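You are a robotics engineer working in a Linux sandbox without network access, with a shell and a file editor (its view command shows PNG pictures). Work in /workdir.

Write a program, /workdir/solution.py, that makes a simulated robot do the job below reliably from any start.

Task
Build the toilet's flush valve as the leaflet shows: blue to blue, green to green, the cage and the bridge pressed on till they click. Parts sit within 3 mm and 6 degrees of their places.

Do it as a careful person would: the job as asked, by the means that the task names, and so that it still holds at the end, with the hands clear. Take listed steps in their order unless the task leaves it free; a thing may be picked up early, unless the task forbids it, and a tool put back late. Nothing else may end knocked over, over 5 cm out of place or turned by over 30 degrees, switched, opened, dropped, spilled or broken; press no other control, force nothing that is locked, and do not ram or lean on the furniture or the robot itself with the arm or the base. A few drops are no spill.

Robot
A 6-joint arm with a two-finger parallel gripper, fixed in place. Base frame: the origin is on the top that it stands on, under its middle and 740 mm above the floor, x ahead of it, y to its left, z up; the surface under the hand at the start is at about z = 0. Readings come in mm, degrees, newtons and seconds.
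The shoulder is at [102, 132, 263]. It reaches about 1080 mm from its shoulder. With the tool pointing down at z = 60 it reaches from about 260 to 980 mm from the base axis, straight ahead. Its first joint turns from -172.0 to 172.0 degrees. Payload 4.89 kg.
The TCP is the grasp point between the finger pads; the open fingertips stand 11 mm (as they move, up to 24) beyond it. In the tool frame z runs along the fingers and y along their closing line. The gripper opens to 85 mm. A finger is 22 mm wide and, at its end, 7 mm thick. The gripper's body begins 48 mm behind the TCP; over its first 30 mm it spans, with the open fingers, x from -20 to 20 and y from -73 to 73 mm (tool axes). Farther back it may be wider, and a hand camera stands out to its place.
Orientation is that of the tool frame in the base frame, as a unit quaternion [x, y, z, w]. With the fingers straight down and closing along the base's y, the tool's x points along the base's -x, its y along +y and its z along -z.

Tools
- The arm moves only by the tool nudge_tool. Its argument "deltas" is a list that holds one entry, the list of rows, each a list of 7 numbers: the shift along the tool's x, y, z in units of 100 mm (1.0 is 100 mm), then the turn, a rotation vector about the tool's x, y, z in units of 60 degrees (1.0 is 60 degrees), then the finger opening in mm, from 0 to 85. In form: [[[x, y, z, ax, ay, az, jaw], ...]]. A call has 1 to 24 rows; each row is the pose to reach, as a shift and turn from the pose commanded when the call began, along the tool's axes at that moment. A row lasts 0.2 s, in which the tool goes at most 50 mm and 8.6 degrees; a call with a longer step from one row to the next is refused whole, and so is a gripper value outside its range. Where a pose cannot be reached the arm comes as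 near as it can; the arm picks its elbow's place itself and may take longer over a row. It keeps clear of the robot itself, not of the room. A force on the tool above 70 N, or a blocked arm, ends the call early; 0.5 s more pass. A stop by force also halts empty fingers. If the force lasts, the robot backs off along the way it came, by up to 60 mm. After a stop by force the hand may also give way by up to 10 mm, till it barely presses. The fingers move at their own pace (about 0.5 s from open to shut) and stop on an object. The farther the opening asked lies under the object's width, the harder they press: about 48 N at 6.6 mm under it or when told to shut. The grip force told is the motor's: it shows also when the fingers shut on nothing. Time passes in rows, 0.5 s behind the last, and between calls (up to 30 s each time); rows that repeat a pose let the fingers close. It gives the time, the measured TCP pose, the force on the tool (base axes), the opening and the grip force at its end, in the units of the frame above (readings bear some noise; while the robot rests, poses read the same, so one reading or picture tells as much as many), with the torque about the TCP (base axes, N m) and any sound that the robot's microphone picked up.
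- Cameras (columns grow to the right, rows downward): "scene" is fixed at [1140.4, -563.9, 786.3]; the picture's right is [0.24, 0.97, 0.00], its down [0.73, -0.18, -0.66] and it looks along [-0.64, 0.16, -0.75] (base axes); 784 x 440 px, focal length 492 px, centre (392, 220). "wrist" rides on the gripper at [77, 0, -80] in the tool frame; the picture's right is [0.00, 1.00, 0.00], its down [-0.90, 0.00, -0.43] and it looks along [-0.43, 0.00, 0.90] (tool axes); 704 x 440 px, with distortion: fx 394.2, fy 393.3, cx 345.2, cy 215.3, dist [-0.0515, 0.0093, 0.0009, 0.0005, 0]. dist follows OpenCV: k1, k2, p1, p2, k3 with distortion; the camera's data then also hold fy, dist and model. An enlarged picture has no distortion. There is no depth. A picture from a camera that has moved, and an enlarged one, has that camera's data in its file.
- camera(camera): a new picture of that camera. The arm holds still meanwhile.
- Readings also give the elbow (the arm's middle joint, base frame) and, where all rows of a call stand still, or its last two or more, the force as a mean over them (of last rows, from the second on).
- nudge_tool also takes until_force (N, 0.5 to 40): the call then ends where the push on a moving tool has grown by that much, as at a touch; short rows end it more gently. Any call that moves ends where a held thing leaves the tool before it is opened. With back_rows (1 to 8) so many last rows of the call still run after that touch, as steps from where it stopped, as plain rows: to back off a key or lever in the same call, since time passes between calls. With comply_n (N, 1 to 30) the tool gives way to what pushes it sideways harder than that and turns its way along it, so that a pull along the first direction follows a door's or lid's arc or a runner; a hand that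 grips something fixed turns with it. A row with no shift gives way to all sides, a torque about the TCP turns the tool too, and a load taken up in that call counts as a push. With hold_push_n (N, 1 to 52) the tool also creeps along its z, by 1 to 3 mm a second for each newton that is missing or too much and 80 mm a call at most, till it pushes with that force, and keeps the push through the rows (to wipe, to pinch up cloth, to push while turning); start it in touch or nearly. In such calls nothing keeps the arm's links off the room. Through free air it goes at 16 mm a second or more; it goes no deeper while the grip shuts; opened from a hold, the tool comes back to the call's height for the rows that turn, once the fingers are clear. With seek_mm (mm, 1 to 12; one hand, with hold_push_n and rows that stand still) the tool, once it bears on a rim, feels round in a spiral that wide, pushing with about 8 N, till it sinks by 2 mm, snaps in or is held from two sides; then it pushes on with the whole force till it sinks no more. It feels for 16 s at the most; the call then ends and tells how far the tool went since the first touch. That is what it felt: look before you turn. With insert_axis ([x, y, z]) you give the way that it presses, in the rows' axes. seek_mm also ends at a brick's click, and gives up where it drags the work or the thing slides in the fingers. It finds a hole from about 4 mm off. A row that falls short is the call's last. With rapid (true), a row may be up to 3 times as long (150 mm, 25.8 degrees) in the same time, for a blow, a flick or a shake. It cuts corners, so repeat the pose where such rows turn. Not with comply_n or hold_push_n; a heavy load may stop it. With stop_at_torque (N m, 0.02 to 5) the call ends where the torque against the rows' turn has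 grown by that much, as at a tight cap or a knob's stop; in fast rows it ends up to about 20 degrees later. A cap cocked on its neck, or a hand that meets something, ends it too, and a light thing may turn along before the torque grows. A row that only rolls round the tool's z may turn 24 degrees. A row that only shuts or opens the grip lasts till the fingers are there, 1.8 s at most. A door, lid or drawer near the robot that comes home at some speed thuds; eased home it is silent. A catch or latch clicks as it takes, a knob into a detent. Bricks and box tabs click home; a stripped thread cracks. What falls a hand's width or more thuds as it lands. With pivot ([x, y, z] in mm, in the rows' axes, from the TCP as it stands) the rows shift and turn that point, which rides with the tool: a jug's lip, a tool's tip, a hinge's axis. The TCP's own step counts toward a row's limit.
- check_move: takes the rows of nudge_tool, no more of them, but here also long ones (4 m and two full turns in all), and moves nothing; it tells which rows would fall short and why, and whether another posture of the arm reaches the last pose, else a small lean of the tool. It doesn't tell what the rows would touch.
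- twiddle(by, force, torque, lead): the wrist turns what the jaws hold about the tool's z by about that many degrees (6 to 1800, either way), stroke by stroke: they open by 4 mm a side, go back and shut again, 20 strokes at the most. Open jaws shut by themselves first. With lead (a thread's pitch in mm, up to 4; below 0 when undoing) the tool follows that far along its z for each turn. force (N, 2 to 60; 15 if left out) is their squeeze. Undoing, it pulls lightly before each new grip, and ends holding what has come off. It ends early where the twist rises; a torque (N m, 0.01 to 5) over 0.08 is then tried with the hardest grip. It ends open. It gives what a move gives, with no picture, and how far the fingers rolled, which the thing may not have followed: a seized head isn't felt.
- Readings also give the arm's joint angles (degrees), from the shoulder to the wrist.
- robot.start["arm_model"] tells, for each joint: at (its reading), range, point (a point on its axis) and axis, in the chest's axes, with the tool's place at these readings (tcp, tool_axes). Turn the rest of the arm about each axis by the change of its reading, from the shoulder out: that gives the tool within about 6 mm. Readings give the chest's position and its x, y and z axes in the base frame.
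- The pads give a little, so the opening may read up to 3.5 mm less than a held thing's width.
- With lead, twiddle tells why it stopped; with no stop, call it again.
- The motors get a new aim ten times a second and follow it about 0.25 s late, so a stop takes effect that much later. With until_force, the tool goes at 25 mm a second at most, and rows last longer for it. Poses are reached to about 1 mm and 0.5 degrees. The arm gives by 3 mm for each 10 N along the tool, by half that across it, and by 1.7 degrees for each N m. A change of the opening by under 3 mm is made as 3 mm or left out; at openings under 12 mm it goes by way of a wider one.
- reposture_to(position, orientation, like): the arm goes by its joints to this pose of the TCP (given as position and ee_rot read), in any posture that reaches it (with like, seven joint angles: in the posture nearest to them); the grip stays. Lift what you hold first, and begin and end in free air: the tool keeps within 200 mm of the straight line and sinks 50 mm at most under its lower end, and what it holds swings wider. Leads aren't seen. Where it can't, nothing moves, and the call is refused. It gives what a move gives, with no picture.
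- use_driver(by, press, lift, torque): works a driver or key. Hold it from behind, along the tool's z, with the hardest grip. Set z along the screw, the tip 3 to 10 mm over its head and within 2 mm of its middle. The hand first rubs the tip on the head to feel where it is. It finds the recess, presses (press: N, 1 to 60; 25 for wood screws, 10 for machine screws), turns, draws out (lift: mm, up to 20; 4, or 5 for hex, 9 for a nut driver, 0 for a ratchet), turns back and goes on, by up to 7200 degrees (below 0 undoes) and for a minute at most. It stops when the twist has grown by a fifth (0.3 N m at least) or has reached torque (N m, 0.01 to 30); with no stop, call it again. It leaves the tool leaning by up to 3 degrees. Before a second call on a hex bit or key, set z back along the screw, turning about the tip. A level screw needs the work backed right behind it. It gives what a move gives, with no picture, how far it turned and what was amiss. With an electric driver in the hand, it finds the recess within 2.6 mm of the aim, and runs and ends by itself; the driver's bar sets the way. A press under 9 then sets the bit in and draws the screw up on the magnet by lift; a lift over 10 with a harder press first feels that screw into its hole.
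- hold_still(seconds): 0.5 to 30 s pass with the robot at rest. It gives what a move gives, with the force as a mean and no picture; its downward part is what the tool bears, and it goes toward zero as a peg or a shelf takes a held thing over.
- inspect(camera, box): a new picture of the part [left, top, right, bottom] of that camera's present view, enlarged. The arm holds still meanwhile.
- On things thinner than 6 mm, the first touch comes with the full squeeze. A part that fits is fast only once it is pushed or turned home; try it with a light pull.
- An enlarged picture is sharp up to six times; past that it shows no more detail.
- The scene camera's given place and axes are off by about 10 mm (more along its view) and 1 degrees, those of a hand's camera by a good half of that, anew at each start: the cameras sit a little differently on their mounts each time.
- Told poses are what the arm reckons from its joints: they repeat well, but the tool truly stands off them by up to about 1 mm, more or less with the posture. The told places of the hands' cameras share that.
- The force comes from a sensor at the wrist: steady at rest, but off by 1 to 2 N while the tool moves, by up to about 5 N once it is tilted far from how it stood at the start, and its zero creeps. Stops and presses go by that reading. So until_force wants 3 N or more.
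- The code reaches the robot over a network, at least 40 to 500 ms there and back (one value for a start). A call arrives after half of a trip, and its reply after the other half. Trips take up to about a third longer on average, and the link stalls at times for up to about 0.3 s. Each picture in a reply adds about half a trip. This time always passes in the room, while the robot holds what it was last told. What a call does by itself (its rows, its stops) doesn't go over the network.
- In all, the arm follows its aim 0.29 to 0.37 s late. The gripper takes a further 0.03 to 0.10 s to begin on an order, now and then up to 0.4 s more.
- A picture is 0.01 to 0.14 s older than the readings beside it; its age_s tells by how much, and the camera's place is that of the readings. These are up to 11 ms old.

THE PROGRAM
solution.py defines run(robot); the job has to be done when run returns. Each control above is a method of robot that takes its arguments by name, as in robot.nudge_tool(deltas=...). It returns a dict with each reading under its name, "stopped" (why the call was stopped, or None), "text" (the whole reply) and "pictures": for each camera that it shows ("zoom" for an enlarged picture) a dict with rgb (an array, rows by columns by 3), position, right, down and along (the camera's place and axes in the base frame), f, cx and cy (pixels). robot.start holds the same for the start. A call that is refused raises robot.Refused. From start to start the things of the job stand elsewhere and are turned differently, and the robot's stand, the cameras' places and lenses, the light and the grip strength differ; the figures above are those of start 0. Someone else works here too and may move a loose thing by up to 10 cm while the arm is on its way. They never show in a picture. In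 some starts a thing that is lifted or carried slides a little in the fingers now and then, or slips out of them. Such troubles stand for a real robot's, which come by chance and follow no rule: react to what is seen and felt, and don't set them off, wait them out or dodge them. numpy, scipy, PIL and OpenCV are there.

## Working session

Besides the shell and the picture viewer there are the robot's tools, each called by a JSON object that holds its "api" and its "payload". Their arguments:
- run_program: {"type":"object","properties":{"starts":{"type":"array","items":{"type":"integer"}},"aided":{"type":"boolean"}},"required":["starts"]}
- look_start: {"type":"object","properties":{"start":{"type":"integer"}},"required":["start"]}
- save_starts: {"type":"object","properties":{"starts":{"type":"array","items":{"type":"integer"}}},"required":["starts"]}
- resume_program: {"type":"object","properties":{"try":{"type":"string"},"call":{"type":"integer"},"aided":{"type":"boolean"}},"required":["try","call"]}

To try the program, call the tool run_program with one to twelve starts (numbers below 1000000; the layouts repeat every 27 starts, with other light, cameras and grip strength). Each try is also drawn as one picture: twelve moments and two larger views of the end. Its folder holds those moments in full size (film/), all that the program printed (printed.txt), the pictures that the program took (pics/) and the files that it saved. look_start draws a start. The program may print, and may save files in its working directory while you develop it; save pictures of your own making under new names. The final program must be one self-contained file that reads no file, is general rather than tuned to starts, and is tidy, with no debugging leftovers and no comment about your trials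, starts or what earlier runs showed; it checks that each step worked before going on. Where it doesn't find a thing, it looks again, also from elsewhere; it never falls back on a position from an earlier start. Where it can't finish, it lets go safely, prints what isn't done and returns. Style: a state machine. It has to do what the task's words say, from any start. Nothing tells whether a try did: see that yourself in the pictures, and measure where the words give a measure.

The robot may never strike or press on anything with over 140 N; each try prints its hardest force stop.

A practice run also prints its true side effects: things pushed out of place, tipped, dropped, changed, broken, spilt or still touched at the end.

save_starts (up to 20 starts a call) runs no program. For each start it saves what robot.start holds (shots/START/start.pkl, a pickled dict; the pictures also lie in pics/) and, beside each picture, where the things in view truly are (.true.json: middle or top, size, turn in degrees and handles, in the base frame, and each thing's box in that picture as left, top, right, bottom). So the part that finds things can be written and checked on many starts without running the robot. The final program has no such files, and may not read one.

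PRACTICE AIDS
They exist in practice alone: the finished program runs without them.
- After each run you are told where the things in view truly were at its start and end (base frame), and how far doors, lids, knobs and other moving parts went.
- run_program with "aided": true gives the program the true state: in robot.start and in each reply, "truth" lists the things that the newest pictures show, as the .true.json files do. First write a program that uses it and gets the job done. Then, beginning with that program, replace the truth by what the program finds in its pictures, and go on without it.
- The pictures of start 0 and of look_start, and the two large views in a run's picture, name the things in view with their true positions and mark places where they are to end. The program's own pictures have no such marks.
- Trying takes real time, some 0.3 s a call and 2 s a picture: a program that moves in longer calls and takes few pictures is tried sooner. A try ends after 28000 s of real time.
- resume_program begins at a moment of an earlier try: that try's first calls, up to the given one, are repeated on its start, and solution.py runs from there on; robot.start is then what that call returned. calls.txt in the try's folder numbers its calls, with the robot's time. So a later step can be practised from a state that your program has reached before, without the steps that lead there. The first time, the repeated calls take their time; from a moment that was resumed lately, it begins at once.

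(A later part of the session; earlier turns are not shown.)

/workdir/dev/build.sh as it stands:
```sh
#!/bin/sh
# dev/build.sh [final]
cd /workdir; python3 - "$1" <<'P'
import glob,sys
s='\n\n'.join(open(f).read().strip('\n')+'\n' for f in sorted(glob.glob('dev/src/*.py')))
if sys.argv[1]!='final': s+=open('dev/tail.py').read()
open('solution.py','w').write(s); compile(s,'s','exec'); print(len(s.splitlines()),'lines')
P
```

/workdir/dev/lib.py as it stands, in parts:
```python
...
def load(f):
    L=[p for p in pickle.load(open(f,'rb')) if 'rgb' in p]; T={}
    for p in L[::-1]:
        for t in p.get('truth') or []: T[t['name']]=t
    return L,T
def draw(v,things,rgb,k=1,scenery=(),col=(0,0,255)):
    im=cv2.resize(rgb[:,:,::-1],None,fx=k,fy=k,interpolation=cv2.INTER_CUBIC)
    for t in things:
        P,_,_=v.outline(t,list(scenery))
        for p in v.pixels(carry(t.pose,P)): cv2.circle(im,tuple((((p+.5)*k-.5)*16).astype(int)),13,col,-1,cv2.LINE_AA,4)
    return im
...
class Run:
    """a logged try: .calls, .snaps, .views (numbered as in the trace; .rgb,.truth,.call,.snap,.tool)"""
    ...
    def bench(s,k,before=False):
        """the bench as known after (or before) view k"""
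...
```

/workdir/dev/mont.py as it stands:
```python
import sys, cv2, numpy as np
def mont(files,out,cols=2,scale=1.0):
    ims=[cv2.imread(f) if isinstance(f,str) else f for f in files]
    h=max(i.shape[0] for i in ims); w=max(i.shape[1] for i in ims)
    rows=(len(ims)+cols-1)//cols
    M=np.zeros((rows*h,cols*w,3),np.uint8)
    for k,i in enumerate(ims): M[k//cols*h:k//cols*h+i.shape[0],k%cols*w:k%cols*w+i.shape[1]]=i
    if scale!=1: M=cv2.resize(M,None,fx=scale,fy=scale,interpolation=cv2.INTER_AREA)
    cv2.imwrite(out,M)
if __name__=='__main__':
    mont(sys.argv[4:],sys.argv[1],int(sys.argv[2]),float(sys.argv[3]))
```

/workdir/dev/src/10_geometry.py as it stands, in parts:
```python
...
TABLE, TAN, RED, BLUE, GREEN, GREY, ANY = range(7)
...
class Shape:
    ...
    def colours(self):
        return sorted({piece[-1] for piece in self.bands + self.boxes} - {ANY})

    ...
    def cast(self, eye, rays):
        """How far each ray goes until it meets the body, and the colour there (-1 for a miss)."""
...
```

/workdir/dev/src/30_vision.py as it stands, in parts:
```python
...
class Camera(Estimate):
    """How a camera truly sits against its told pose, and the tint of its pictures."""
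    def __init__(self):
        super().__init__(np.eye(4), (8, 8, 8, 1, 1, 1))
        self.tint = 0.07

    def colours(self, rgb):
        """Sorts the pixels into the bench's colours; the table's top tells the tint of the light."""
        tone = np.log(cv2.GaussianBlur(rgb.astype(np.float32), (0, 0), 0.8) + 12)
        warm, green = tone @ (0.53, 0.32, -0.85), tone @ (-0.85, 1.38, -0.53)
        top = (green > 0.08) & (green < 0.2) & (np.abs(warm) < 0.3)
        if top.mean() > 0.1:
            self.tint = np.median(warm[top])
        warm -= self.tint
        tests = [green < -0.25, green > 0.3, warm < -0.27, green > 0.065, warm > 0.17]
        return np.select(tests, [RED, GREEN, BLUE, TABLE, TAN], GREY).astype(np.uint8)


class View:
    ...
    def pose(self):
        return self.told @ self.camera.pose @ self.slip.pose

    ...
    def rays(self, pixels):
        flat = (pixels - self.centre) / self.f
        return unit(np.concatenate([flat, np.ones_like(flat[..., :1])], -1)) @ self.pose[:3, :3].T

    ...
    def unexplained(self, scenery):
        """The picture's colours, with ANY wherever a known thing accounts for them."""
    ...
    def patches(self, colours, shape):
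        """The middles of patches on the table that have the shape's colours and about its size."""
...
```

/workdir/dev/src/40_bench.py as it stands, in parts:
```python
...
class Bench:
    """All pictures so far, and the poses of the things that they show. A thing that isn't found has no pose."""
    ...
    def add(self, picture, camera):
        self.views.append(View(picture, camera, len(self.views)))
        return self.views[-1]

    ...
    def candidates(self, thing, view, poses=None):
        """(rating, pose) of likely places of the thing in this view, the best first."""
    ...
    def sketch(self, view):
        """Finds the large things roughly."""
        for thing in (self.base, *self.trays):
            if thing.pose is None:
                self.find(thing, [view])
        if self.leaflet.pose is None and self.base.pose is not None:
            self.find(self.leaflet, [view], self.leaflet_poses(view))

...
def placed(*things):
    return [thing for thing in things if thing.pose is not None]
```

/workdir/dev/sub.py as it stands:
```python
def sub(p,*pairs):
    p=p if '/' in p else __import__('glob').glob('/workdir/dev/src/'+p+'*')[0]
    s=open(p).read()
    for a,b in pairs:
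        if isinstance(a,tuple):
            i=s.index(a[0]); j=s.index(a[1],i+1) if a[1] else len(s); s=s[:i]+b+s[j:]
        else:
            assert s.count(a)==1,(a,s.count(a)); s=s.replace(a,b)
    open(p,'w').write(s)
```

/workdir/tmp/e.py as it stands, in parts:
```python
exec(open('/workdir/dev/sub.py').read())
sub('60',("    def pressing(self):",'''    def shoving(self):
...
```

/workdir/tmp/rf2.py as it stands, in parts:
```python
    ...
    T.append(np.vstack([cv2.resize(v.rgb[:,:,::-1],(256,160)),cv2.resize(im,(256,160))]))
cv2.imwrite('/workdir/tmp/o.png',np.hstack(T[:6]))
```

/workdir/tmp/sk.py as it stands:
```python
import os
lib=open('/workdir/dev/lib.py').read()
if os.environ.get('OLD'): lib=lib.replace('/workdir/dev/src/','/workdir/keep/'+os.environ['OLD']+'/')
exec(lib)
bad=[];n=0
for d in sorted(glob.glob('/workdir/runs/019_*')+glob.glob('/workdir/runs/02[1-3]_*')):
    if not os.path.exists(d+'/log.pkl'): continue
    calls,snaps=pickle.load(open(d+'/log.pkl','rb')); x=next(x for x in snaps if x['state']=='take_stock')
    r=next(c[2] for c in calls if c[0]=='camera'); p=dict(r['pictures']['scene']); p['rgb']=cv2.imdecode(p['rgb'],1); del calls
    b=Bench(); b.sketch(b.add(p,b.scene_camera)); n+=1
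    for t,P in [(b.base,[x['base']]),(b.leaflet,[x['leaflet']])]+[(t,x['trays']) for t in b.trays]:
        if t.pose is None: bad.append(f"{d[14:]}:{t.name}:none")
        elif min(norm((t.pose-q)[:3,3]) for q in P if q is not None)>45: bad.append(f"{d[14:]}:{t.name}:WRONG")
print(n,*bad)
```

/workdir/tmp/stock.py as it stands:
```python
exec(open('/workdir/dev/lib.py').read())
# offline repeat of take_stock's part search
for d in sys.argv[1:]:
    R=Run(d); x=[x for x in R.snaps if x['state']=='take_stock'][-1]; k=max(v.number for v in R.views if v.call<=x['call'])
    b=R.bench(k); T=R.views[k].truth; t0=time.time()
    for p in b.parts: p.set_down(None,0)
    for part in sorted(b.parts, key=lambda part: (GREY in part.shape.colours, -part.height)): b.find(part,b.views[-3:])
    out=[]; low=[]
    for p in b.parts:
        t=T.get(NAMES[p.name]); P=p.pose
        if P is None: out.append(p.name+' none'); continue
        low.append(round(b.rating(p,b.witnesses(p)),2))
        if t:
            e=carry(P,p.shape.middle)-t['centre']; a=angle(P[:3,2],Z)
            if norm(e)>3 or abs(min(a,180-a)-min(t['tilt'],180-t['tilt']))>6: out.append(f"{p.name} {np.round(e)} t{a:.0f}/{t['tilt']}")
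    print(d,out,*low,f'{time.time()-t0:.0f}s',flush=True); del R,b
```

```bash
cd /workdir && cat > tmp/tan.py <<'E'
exec(open('/workdir/dev/lib.py').read())
import os
for d in sorted(glob.glob('/workdir/runs/019_*')+glob.glob('/workdir/runs/02[1-3]_*')):
    if not os.path.exists(d+'/log.pkl'): continue
    R=Run(d); x=[x for x in R.snaps if x['state']=='take_stock'][-1]; k=max(v.number for v in R.views if v.call<=x['call'])
    b=R.bench(k); out=d[14:]
    for v in (R.views[0],R.views[k]):
        tone=np.log(cv2.GaussianBlur(v.rgb.astype(np.float32),(0,0),.8)+12); warm,green=tone@(.53,.32,-.85),tone@(-.85,1.38,-.53)
        px=np.stack(np.meshgrid(*(np.arange(2,n,4) for n in v.size)),-1).reshape(-1,2)
        kn=v.cast(b.scenery+v.hand,v.rays(px.astype(float)))[1]
        W,G,C=warm[px[:,1],px[:,0]],green[px[:,1],px[:,0]],v.colours[px[:,1],px[:,0]]
        top=(green>.08)&(green<.2)&(abs(warm)<.3); t=np.median(warm[top]); g=np.median(green[top])
        m=kn==TAN; q=kn==GREY
        out+=f' | tint {t:5.2f} g {g:.2f}'
        if m.sum()>20: out+=f' tray w {np.median(W[m])-t:.2f} g {np.median(G[m]):5.2f} tan {np.mean(C[m]==TAN):.2f} tab {np.mean(C[m]==TABLE):.2f}'
        if q.sum()>20: out+=f' grey w {np.median(W[q])-t:5.2f} g {np.median(G[q]):5.2f} ok {np.mean(C[q]==GREY):.2f}'
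    print(out,flush=True); del R,b
E
python3 tmp/tan.py; grep -n "LIKENESS" -A6 dev/src/10_geometry.py | head -30
```

```text
019_start12 | tint  0.09 g 0.16 tray w 0.25 g  0.04 tan 0.90 tab 0.07 grey w -0.01 g  0.02 ok 0.91 | tint  0.11 g 0.12 tray w 0.24 g  0.01 tan 0.98 tab 0.01 grey w -0.03 g -0.01 ok 0.94
019_start14 | tint  0.00 g 0.14 tray w 0.23 g  0.01 tan 0.87 tab 0.04 grey w -0.01 g  0.00 ok 0.93 | tint  0.01 g 0.14 tray w 0.23 g  0.02 tan 0.89 tab 0.06 grey w -0.01 g  0.00 ok 0.97
019_start15 | tint  0.07 g 0.15 tray w 0.23 g  0.02 tan 0.91 tab 0.04 grey w -0.01 g  0.01 ok 0.93 | tint  0.08 g 0.16 tray w 0.24 g  0.04 tan 0.96 tab 0.03 grey w -0.03 g  0.02 ok 0.93
019_start17 | tint  0.04 g 0.12 tray w 0.26 g  0.00 tan 0.95 tab 0.02 grey w -0.02 g -0.02 ok 0.93 | tint -0.02 g 0.14 tray w 0.24 g  0.03 tan 0.97 tab 0.02 grey w  0.00 g  0.01 ok 0.95
019_start18 | tint  0.00 g 0.16 tray w 0.23 g  0.04 tan 0.87 tab 0.07 grey w  0.00 g  0.03 ok 0.92 | tint  0.01 g 0.15 tray w 0.24 g  0.03 tan 0.99 tab 0.01 grey w -0.01 g  0.01 ok 0.95
019_start19 | tint  0.08 g 0.11 tray w 0.24 g -0.01 tan 0.94 tab 0.02 grey w -0.00 g -0.02 ok 0.96 | tint  0.10 g 0.13 tray w 0.25 g  0.01 tan 0.98 tab 0.01 grey w -0.05 g -0.01 ok 0.94
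019_start28 | tint  0.05 g 0.13 tray w 0.24 g  0.00 tan 0.95 tab 0.02 grey w -0.01 g -0.01 ok 0.94 | tint  0.05 g 0.12 tray w 0.23 g -0.00 tan 0.98 tab 0.00 grey w -0.04 g -0.00 ok 0.98
019_start31 | tint  0.09 g 0.14 tray w 0.25 g  0.03 tan 0.92 tab 0.05 grey w -0.03 g  0.01 ok 0.92 | tint  0.10 g 0.11 tray w 0.24 g  0.00 tan 0.97 tab 0.01 grey w -0.02 g -0.02 ok 0.96
019_start34 | tint -0.00 g 0.16 tray w 0.26 g  0.03 tan 0.93 tab 0.05 grey w  0.01 g  0.03 ok 0.90 | tint  0.06 g 0.12 tray w 0.25 g  0.00 tan 0.99 tab 0.00 grey w -0.01 g -0.02 ok 0.97
019_start37 | tint  0.01 g 0.15 tray w 0.24 g  0.03 tan 0.93 tab 0.05 grey w -0.00 g  0.02 ok 0.91 | tint -0.01 g 0.14 tray w 0.24 g  0.02 tan 0.98 tab 0.01 grey w  0.00 g  0.00 ok 0.95
019_start40 | tint  0.04 g 0.17 tray w 0.26 g  0.05 tan 0.87 tab 0.11 grey w -0.01 g  0.03 ok 0.88 | tint  0.04 g 0.17 tray w 0.26 g  0.04 tan 0.95 tab 0.04 grey w -0.01 g  0.02 ok 0.99
019_start43 | tint  0.07 g 0.15 tray w 0.24 g  0.02 tan 0.94 tab 0.04 grey w -0.01 g  0.01 ok 0.91 | tint  0.04 g 0.15 tray w 0.23 g  0.03 tan 0.97 tab 0.02 grey w -0.02 g  0.01 ok 0.96
021_start27 | tint  0.01 g 0.14 tray w 0.26 g  0.02 tan 0.95 tab 0.04 grey w -0.02 g  0.00 ok 0.93 | tint  0.02 g 0.14 tray w 0.31 g  0.02 tan 0.96 tab 0.03 grey w -0.02 g  0.00 ok 0.92
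021_start29 | tint  0.04 g 0.17 grey w -0.07 g  0.04 ok 0.83 | tint  0.05 g 0.15 grey w -0.03 g  0.02 ok 0.98
021_start30 | tint -0.04 g 0.15 tray w 0.25 g  0.03 tan 0.93 tab 0.05 grey w  0.01 g  0.01 ok 0.92 | tint -0.01 g 0.18 tray w 0.25 g  0.06 tan 0.81 tab 0.18 grey w -0.01 g  0.04 ok 0.93
021_start33 | tint  0.03 g 0.15 tray w 0.25 g  0.03 tan 0.91 tab 0.06 grey w  0.00 g  0.01 ok 0.88 | tint  0.10 g 0.12 tray w 0.24 g  0.01 tan 0.99 tab 0.00 grey w -0.02 g -0.01 ok 0.96
021_start35 | tint  0.06 g 0.16 tray w 0.25 g  0.03 tan 0.86 tab 0.10 grey w  0.00 g  0.02 ok 0.89 | tint  0.06 g 0.14 tray w 0.25 g  0.02 tan 0.98 tab 0.01 grey w -0.02 g -0.00 ok 0.95
021_start38 | tint  0.00 g 0.13 tray w 0.26 g  0.00 tan 0.92 tab 0.03 grey w -0.00 g -0.01 ok 0.94 | tint  0.03 g 0.10 tray w 0.24 g -0.02 tan 0.98 tab 0.00 grey w -0.02 g -0.04 ok 0.98
021_start55 | tint  0.04 g 0.14 tray w 0.27 g  0.02 tan 0.94 tab 0.04 grey w  0.00 g  0.00 ok 0.90 | tint  0.02 g 0.13 tray w 0.24 g  0.02 tan 0.98 tab 0.00 grey w -0.03 g  0.00 ok 0.97
021_start58 | tint  0.06 g 0.15 tray w 0.26 g  0.03 tan 0.94 tab 0.03 grey w -0.02 g  0.01 ok 0.95 | tint  0.04 g 0.16 tray w 0.25 g  0.04 tan 0.97 tab 0.01 grey w -0.04 g  0.02 ok 0.90
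021_start70 | tint  0.09 g 0.13 tray w 0.25 g  0.00 tan 0.95 tab 0.02 grey w -0.04 g -0.00 ok 0.97 | tint  0.04 g 0.14 tray w 0.24 g  0.02 tan 0.98 tab 0.01 grey w -0.03 g  0.00 ok 0.96
022_start121 | tint  0.04 g 0.12 tray w 0.25 g  0.00 tan 0.87 tab 0.08 grey w  0.00 g -0.01 ok 0.87 | tint  0.03 g 0.15 tray w 0.25 g  0.02 tan 0.91 tab 0.08 grey w -0.00 g  0.00 ok 0.99
022_start148 | tint  0.01 g 0.16 tray w 0.26 g  0.04 tan 0.91 tab 0.06 grey w -0.03 g  0.03 ok 0.93 | tint  0.05 g 0.14 tray w 0.26 g  0.01 tan 0.95 tab 0.04 grey w -0.00 g -0.01 ok 0.99
023_start202 | tint  0.05 g 0.11 tray w 0.25 g  0.00 tan 0.96 tab 0.02 grey w  0.01 g -0.01 ok 0.93 | tint  0.04 g 0.11 tray w 0.26 g -0.01 tan 0.95 tab 0.03 grey w  0.00 g -0.02 ok 1.00
023_start229 | tint  0.06 g 0.14 tray w 0.25 g  0.01 tan 0.90 tab 0.05 grey w -0.02 g -0.00 ok 0.92 | tint  0.08 g 0.14 tray w 0.25 g  0.01 tan 0.92 tab 0.07 grey w -0.00 g -0.01 ok 0.99
023_start256 | tint  0.01 g 0.11 tray w 0.26 g -0.01 tan 0.96 tab 0.02 grey w -0.01 g -0.02 ok 0.97 | tint -0.00 g 0.13 tray w 0.25 g  0.01 tan 0.95 tab 0.04 grey w  0.00 g -0.01 ok 1.00
023_start88 | tint  0.05 g 0.14 tray w 0.21 g  0.03 tan 0.88 tab 0.04 grey w -0.01 g  0.02 ok 0.92 | tint  0.04 g 0.15 tray w 0.23 g  0.05 tan 0.96 tab 0.03 grey w -0.03 g  0.02 ok 0.94
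21:LIKENESS = np.eye(7)  # rows: a surface's colour, columns: how it shows; shaded blue and green look dull
22:LIKENESS[BLUE, GREY] = LIKENESS[GREEN, TABLE] = 0.4
23-
24-
25-# ---------------------------------------------------------------- geometry
26-
27-def norm(v):
28-    return np.linalg.norm(v, axis=-1)
```

```bash
cd /workdir && mkdir -p keep/src024b && cp dev/src/*.py keep/src024b/ && python3 - <<'E'
exec(open('/workdir/dev/sub.py').read())
sub('30',
("        self.tint = 0.07\n","        self.tint = (0.05, 0.14)\n"),
("""        top = (green > 0.08) & (green < 0.2) & (np.abs(warm) < 0.3)
        if top.mean() > 0.1:
            self.tint = np.median(warm[top])
        warm -= self.tint
        tests = [green < -0.25, green > 0.3, warm < -0.27, green > 0.065, warm > 0.17]
""","""        top = (np.abs(warm - self.tint[0]) < 0.17) & (np.abs(green - self.tint[1]) < 0.065)
        if top.mean() > 0.1:
            self.tint = np.median(warm[top]), np.median(green[top])
        warm, green = warm - self.tint[0], green - self.tint[1]
        tests = [green < -0.39, green > 0.16, warm < -0.27, green > -0.07, warm > 0.16]
"""))
E
cat > tmp/tint.py <<'E'
exec(open('/workdir/dev/lib.py').read())
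import os
for d in sorted(glob.glob('/workdir/runs/019_*')+glob.glob('/workdir/runs/02[1-3]_*')):
    if not os.path.exists(d+'/log.pkl'): continue
    calls,snaps=pickle.load(open(d+'/log.pkl','rb')); cam=Camera(); T=[]
    for n,kw,r in calls:
        if n=='inspect' and not isinstance(r,str):
            cam.colours(cv2.imdecode(r['pictures']['zoom']['rgb'],1)); T.append(cam.tint)
    T=np.array(T); print(d[14:],len(T),T.min(0),np.median(T,0),T.max(0),flush=True)
E
(python3 tmp/tint.py > tmp/tint.txt 2>&1 &) ; python3 tmp/sk.py; sleep 5; cat tmp/tint.txt
```

```text
019_start12 44 [0.1 0.1] [0.11 0.12] [0.12 0.13]
019_start14 41 [-0.01  0.13] [0.03 0.14] [0.04 0.15]
019_start15 41 [0.07 0.15] [0.08 0.16] [0.09 0.17]
019_start17 42 [-0.03  0.14] [-0.01  0.15] [-0.01  0.15]
019_start18 45 [0.   0.14] [0.02 0.15] [0.02 0.16]
019_start19 46 [0.1  0.12] [0.1  0.12] [0.14 0.13]
019_start28 40 [0.04 0.1 ] [0.06 0.12] [0.07 0.13]
019_start31 50 [0.09 0.1 ] [0.1  0.11] [0.11 0.12]
019_start34 37 [0.05 0.1 ] [0.06 0.1 ] [0.1  0.12]
019_start37 40 [-0.03  0.13] [-0.02  0.14] [-0.01  0.15]
019_start40 40 [0.03 0.16] [0.04 0.16] [0.05 0.17]
019_start43 42 [0.04 0.14] [0.05 0.15] [0.06 0.16]
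021_start27 40 [-0.    0.13] [0.01 0.14] [0.06 0.15]
021_start29 38 [0.03 0.14] [0.04 0.16] [0.09 0.16]
021_start30 40 [-0.02  0.17] [-0.02  0.18] [-0.01  0.2 ]
021_start33 44 [0.09 0.12] [0.1  0.13] [0.11 0.13]
021_start35 40 [0.05 0.13] [0.05 0.14] [0.06 0.15]
021_start38 41 [0.02 0.09] [0.03 0.1 ] [0.04 0.1 ]
021_start55 43 [0.01 0.13] [0.03 0.13] [0.03 0.15]
021_start58 45 [0.03 0.15] [0.04 0.16] [0.05 0.17]
021_start70 42 [0.03 0.12] [0.04 0.14] [0.04 0.15]
022_start121 47 [0.03 0.13] [0.03 0.14] [0.03 0.15]
022_start148 58 [0.04 0.12] [0.05 0.13] [0.05 0.14]
023_start202 47 [0.04 0.1 ] [0.05 0.11] [0.05 0.12]
023_start229 46 [0.08 0.12] [0.08 0.13] [0.09 0.14]
023_start256 48 [-0.01  0.11] [-0.    0.12] [0.01 0.14]
023_start88 42 [0.03 0.14] [0.05 0.15] [0.06 0.16]Traceback (most recent call last):
  File "/workdir/tmp/sk.py", line 13, in <module>
    elif min(norm((t.pose-q)[:3,3]) for q in P if q is not None)>45: bad.append(f"{d[14:]}:{t.name}:WRONG")
         ~~~^^^^^^^^^^^^^^^^^^^^^^^^^^^^^^^^^^^^^^^^^^^^^^^^^^^^
ValueError: min() iterable argument is empty
```

```bash
cd /workdir && sed -i 's/elif min(norm((t.pose-q)\[:3,3\]) for q in P if q is not None)>45/elif min([norm((t.pose-q)[:3,3]) for q in P if q is not None] or [0])>45/' tmp/sk.py && (OLD=src024b python3 tmp/sk.py > tmp/sk_old.txt 2>&1 &) ; python3 tmp/sk.py; sleep 10; cat tmp/sk_old.txt; cat tmp/refind.py
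```

```text
27 021_start29:tray:none 021_start33:tray:WRONG
27 021_start29:tray:none 021_start29:tray:none
# offline: can base / parts be found from scratch in single wrist views?  usage: refind.py k n
import os
lib=open('/workdir/dev/lib.py').read()
if os.environ.get('OLD'): lib=lib.replace('/workdir/dev/src/','/workdir/keep/'+os.environ['OLD']+'/')
exec(lib)
import collections
D=sorted(glob.glob('/workdir/runs/019_*')+glob.glob('/workdir/runs/02[1-3]_*')); D=[d for d in D if os.path.exists(d+'/log.pkl')]
tot=collections.Counter(); miss=[]
for d in D[int(sys.argv[1])::int(sys.argv[2])]:
    R=Run(d); ks=[k for k,v in enumerate(R.views) if v.hand and v.snap['state'] in('calibrate','check','take_stock','search') and v.snap['base'] is not None]
    for k in ks:
        try: b=R.bench(max(k,5))
        except Exception: continue
        v=R.views[k]
        things=[b.base] if v.snap['state'] in('calibrate','check') else [p for p in b.parts if p.pose is not None]
        for t in things:
            share,mark=v.agreement(t,b.scenery)
            if share<.5 or mark<.5: continue
            true=t.pose; mid=t.middle; t.pose=None; C=b.candidates(t,v); t.pose=true
            ok=bool(C) and C[0][0]>GOOD and norm(carry(C[0][1],t.shape.middle)-mid)<6
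            kind=(t.name=='base' and v.snap['state']) or 'part'; tot[kind]+=1; tot[kind+' miss']+=not ok
            if not ok: miss.append(f"{d[14:].replace('_start','/')}:{k}:{t.name.replace(' ','_')}")
    del R
print(dict(tot)); print(*miss)
```

```bash
cd /workdir && cat > tmp/tr29.py <<'E'
exec(open('/workdir/dev/lib.py').read())
pal=np.array([(60,110,60),(90,160,210),(0,0,255),(255,80,0),(0,255,0),(190,190,190),(0,0,0)],np.uint8)
ims=[]
for name in sys.argv[1:]:
    R=Run(name); v=R.views[0]; b=Bench(); w=b.add(v.pic,b.scene_camera); b.sketch(w)
    print('tint',b.scene_camera.tint,[None if t.pose is None else t.pose[:2,3].round() for t in b.trays],[None if t is None else t[:2,3].round() for t in R.snaps[-1]['trays']])
    im=draw(w,placed(*b.trays,b.base),v.rgb)
    for t in b.trays: t.pose=None
    t=b.trays[0]; print([(round(float(r),2),p[:2,3].round().tolist()) for r,p in b.candidates(t,w)[:8]], w.patches(w.unexplained(b.scenery),t.shape))
    ims.append(np.hstack([im,pal[w.colours]]))
cv2.imwrite('/workdir/tmp/o.png',np.vstack(ims))
E
python3 tmp/tr29.py 021_start29 021_start33
```

```text
tint (np.float64(0.026904892921448306), np.float64(0.17181349754333414)) [array([ 266., -225.]), array([ 309., -732.])] [None, None]
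[(0.59, [309.0, -732.0]), (0.59, [266.0, -225.0]), (0.58, [266.0, -225.0]), (0.58, [309.0, -732.0]), (0.28, [333.0, -718.0]), (0.27, [319.0, -721.0]), (0.27, [319.0, -721.0]), (0.23, [257.0, 233.0])] [array([ 345.14, -762.64,   15.  ]), array([ 239.5 , -234.43,   15.  ]), array([ 169.07, -727.43,   15.  ]), array([345.14, 152.93,  15.  ]), array([ 415.57, -234.43,   15.  ]), array([ 309.93, -586.57,   15.  ]), array([  63.43, -269.64,   15.  ])]
tint (np.float64(0.03391606807708769), np.float64(0.15203751564025825)) [array([ 300., -810.]), array([ 307., -370.])] [array([ 324., -785.]), array([ 325., -316.])]
[(0.56, [301.0, -809.0]), (0.56, [301.0, -810.0]), (0.48, [307.0, -365.0]), (0.47, [307.0, -365.0]), (0.38, [315.0, -795.0]), (0.38, [315.0, -795.0]), (0.37, [-215.0, -270.0]), (0.36, [-215.0, -270.0])] [array([ 309.93, -833.07,   15.  ]), array([ 309.93, -375.29,   15.  ]), array([309.93,  47.28,  15.  ]), array([ -77.43, -269.64,   15.  ]), array([ 662.07, -903.5 ,   15.  ]), array([ 133.86, -833.07,   15.  ]), array([ 345.14, -657.  ,   15.  ])]
```

View /workdir/tmp/o.png

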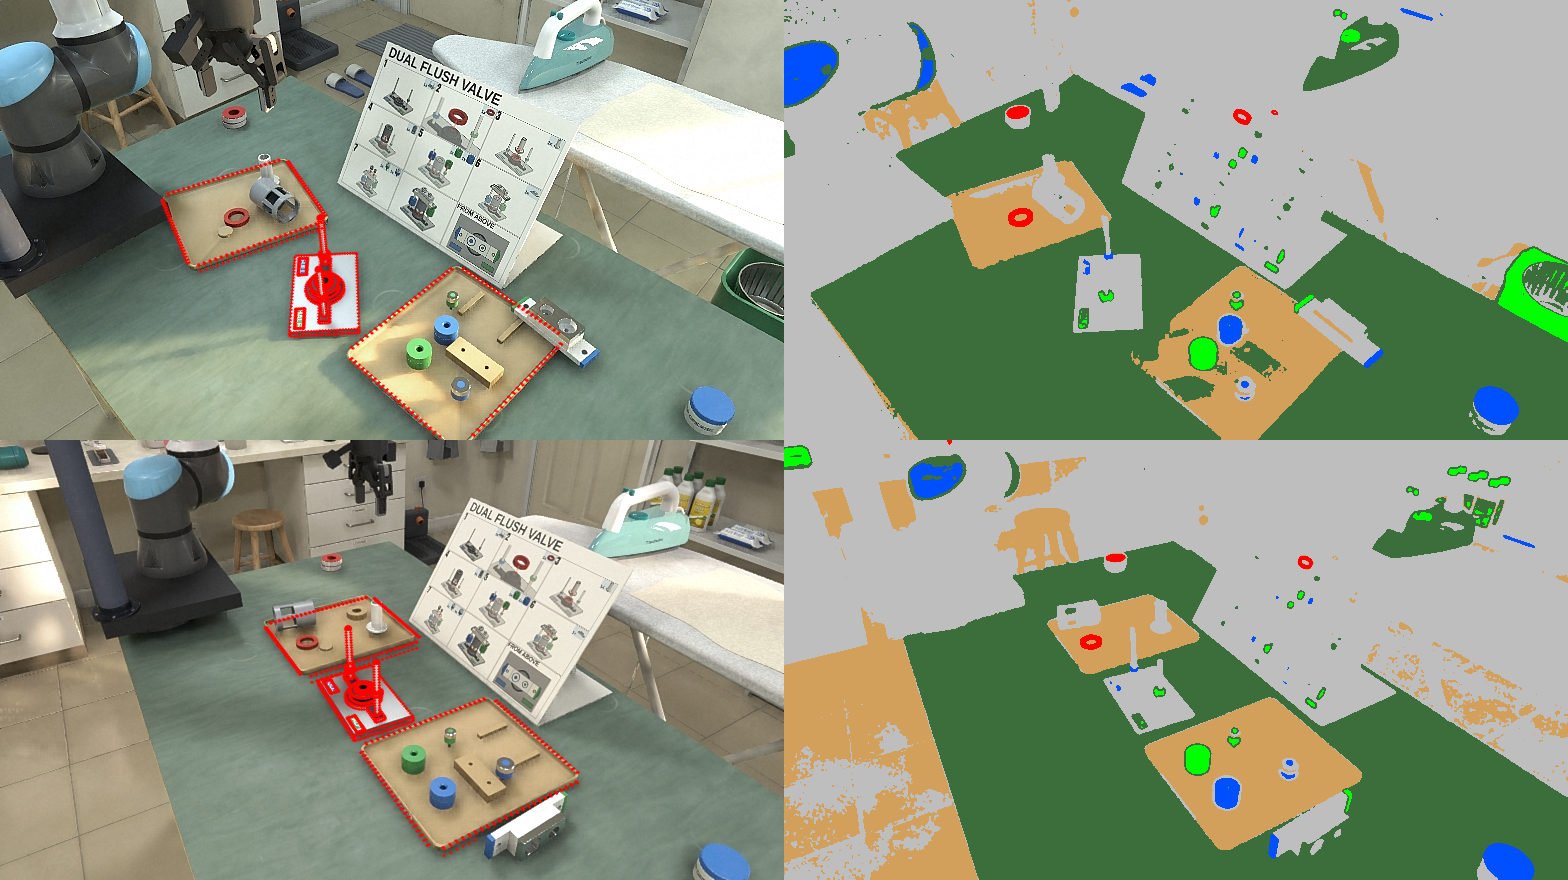

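```bash
cd /workdir && (timeout 560 python3 tmp/refind.py 0 2 > tmp/rf0.txt 2>&1 &) ; timeout 560 python3 tmp/refind.py 1 2; sleep 15; cat tmp/rf0.txt
```

```text
{'calibrate': 39, 'calibrate miss': 0, 'part': 101, 'part miss': 0, 'check': 101, 'check miss': 0}
```

```bash
cd /workdir && sleep 30; cat tmp/rf0.txt; L=$(cd runs; for d in 019_* 02[1-3]_*; do [ -f $d/log.pkl ] && echo $d; done); A=$(echo "$L" | awk 'NR%2'); B=$(echo "$L" | awk 'NR%2==0'); (timeout 520 python3 tmp/stock.py $A > tmp/st0.txt 2>&1 &) ; timeout 520 python3 tmp/stock.py $B | cut -c1-150; sleep 20; cut -c1-150 tmp/st0.txt
```

```text
{'calibrate': 42, 'calibrate miss': 0, 'part': 116, 'part miss': 2, 'check': 100, 'check miss': 1}
019/28:4:bridge 021/27:15:base 021/55:4:bridge
019_start14 [] 0.76 0.63 0.61 0.71 0.75 0.68 0.69 0.68 20s
019_start17 [] 0.73 0.56 0.57 0.67 0.66 0.6 0.58 0.54 23s
019_start19 [] 0.78 0.66 0.65 0.75 0.74 0.7 0.65 0.64 18s
019_start31 [] 0.76 0.64 0.6 0.73 0.72 0.69 0.62 0.58 16s
019_start37 [] 0.71 0.66 0.55 0.62 0.67 0.58 0.56 0.54 17s
019_start43 [] 0.78 0.68 0.65 0.74 0.77 0.65 0.62 0.64 19s
021_start29 ['overflow tube [ 3.  5. -4.] t1/0', 'bridge [ 3. -0. -2.] t1/0'] 0.75 0.54 0.53 0.71 0.74 0.61 0.62 0.64 18s
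021_start33 [] 0.77 0.67 0.66 0.7 0.71 0.67 0.61 0.59 13s
021_start38 [] 0.78 0.69 0.65 0.75 0.73 0.64 0.65 0.62 13s
021_start58 [] 0.76 0.68 0.62 0.68 0.69 0.67 0.56 0.51 17s
022_start121 [] 0.77 0.66 0.6 0.66 0.7 0.66 0.63 0.58 13s
023_start202 ['bridge none', 'blue button [-1.  1.  1.] t169/180'] 0.78 0.66 0.62 0.67 0.7 0.65 0.62 12s
023_start256 ['bridge none', 'blue button [-0. -1.  0.] t174/180'] 0.8 0.72 0.67 0.69 0.72 0.69 0.52 12s
019_start12 [] 0.78 0.66 0.64 0.71 0.72 0.64 0.57 0.65 20s
019_start15 [] 0.75 0.62 0.56 0.69 0.67 0.62 0.55 0.62 19s
019_start18 [] 0.78 0.62 0.62 0.72 0.75 0.73 0.63 0.65 14s
019_start28 [] 0.71 0.59 0.57 0.68 0.67 0.6 0.52 0.48 19s
019_start34 ['bridge [-2.  0.  7.] t10/7'] 0.8 0.7 0.62 0.74 0.75 0.49 0.62 0.62 13s
019_start40 [] 0.8 0.71 0.66 0.76 0.76 0.68 0.67 0.69 15s
021_start27 [] 0.79 0.71 0.65 0.71 0.74 0.62 0.58 0.66 14s
021_start30 ['blue button [-0.  0.  4.] t0/0'] 0.76 0.63 0.62 0.63 0.67 0.6 0.55 0.54 13s
021_start35 [] 0.78 0.67 0.64 0.71 0.71 0.68 0.63 0.52 17s
021_start55 [] 0.8 0.71 0.65 0.69 0.76 0.7 0.66 0.65 16s
021_start70 [] 0.77 0.59 0.66 0.67 0.68 0.6 0.61 0.57 18s
022_start148 [] 0.75 0.63 0.6 0.68 0.68 0.65 0.63 0.61 15s
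023_start229 [] 0.78 0.7 0.63 0.73 0.71 0.71 0.65 0.65 15s
023_start88 ['blue button [-3. -1. -5.] t3/0'] 0.78 0.6 0.66 0.67 0.74 0.61 0.62 0.64 15s
```

```bash
cd /workdir && sh dev/build.sh && cat dev/tail.py | head -70
```

```text
1990 lines


# ---- dev wrapper
import pickle, time, traceback
class Tap:
    def __init__(s, robot):
        s.r, s.log, s.Refused, s.truth, s.t = robot, [], robot.Refused, {}, 0
        s.start = s.keep('start', {}, robot.start)
    def keep(s, name, kw, reply):
        reply = dict(reply); s.t = reply.get('time_s', s.t)
        for t in reply.get('truth') or []: s.truth[t['name']] = t
        pics = {k: dict(p, rgb=cv2.imencode('.png', np.ascontiguousarray(p['rgb']))[1]) for k, p in (reply.get('pictures') or {}).items() if name in ('inspect', 'camera')}
        s.log.append((name, kw, dict(reply, pictures=pics))); reply.pop('truth', None)
        if reply.get('stopped') or reply.get('heard'): TRACE.append(f"      #{len(s.log)-1} {str(reply.get('stopped'))[:90]} | {reply.get('heard')} F{reply.get('ft_force')}")
        return reply
    def __getattr__(s, name):
        def call(**kw):
            try: return s.keep(name, kw, getattr(s.r, name)(**kw))
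            except s.Refused as e:
                s.log.append((name, kw, 'refused ' + str(e))); TRACE.append('      REFUSED ' + name + ' ' + str(e)[:200]); raise
        return call
TRACE, SNAPS = [], []
STATES = 'survey calibrate take_stock decide search scan shove approach grasp bring align insert stuck release put_back check press tick_off slipped recover give_up finish'.split()
def traced(name, fn):
    def state(self):
        tap = self.hand.robot; c0 = time.process_time(); i = len(TRACE); TRACE.append(name)
        try: return fn(self)
        finally:
            b = self.bench; m = self.move; h = self.hand
            TRACE[i] = (f"{tap.t:6.1f} #{len(tap.log)-1} v{len(b.views)-1} {name} [{b.parts[0].name if b.parts else ''}] cpu{time.process_time()-c0:.0f} at {np.round(h.pose[:3,3],1).tolist()} w{h.width}"
                + (f" cost{m.cost:.0f} lean{lean_of(m.tool):.0f} open{m.opening} {'fit' if m.fitting else ''}" if m.tool is not None and name in ('decide','approach','bring','align') else ''))
            SNAPS.append(dict(state=name, call=len(tap.log)-1, view=len(b.views)-1, base=b.base.pose, parts={p.name: p.pose for p in b.parts}, cam=b.wrist_camera.pose, scam=b.scene_camera.pose, trays=[t.pose for t in b.trays], leaflet=b.leaflet.pose,
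                hold=self.hold and self.hold.pose, tool=m.tool, goal=m.goal, hand=h.pose))
    state.__name__ = name
    return state
for _n in STATES: setattr(Job, _n, traced(_n, getattr(Job, _n)))
_on = Bench.on_valve
def _on_valve(self, part, view):
    off = _on(self, part, view); TRACE.append('      off ' + ('none' if off is None else f"{np.round(off[:3,3],1).tolist()} tilt{angle(off[:3,2],Z):.1f} r{self.rating(part,[view]):.2f} base{self.rating(self.base,[view]):.2f}")); return off
Bench.on_valve = _on_valve
_bf = Bench.between_fingers
def _between(self, hold, view):
    new = _bf(self, hold, view); d = hold.pose @ inverse(new.pose); a = view.agreement(Thing(hold.part.shape, view.hand[0].pose @ inverse(new.pose)), placed(self.base))
    TRACE.append(f"      held {np.round(d[:3,3],1).tolist()} {np.round(turn_of(d),1).tolist()} share{a[0]:.2f} mark{a[1]:.2f}"); return new
Bench.between_fingers = _between
_tr = Bench.track
def _track(self, thing, view, share, strict):
    old = thing.middle; _tr(self, thing, view, share, strict)
    TRACE.append(f"      track {thing.name} share{share:.2f} " + ('LOST' if thing.pose is None else f"{np.round(thing.middle-old,1).tolist()} mark{view.agreement(thing,self.scenery)[1]:.2f}{' fresh' if thing.since==view.number else ''}"))
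Bench.track = _track
_rel = Job.release
def _release(self):
    n = len(self.bench.views); r = _rel(self)
    if len(self.bench.views) > n: TRACE.append('      under share%.2f mark%.2f' % self.bench.views[n].agreement(self.bench.base, placed(self.bench.base)))
    return r
_release.__name__ = 'release'; Job.release = _release
def run(robot):
    tap = Tap(robot); job = Job(tap)
    try: job.run()
    except Exception as e:
        TRACE.append(traceback.format_exc()); print('CRASH', repr(e)[:200])
    finally:
        open('trace.txt', 'w').write('\n'.join(TRACE) + '\n'); pickle.dump((tap.log, SNAPS), open('log.pkl', 'wb'))
    return job
```

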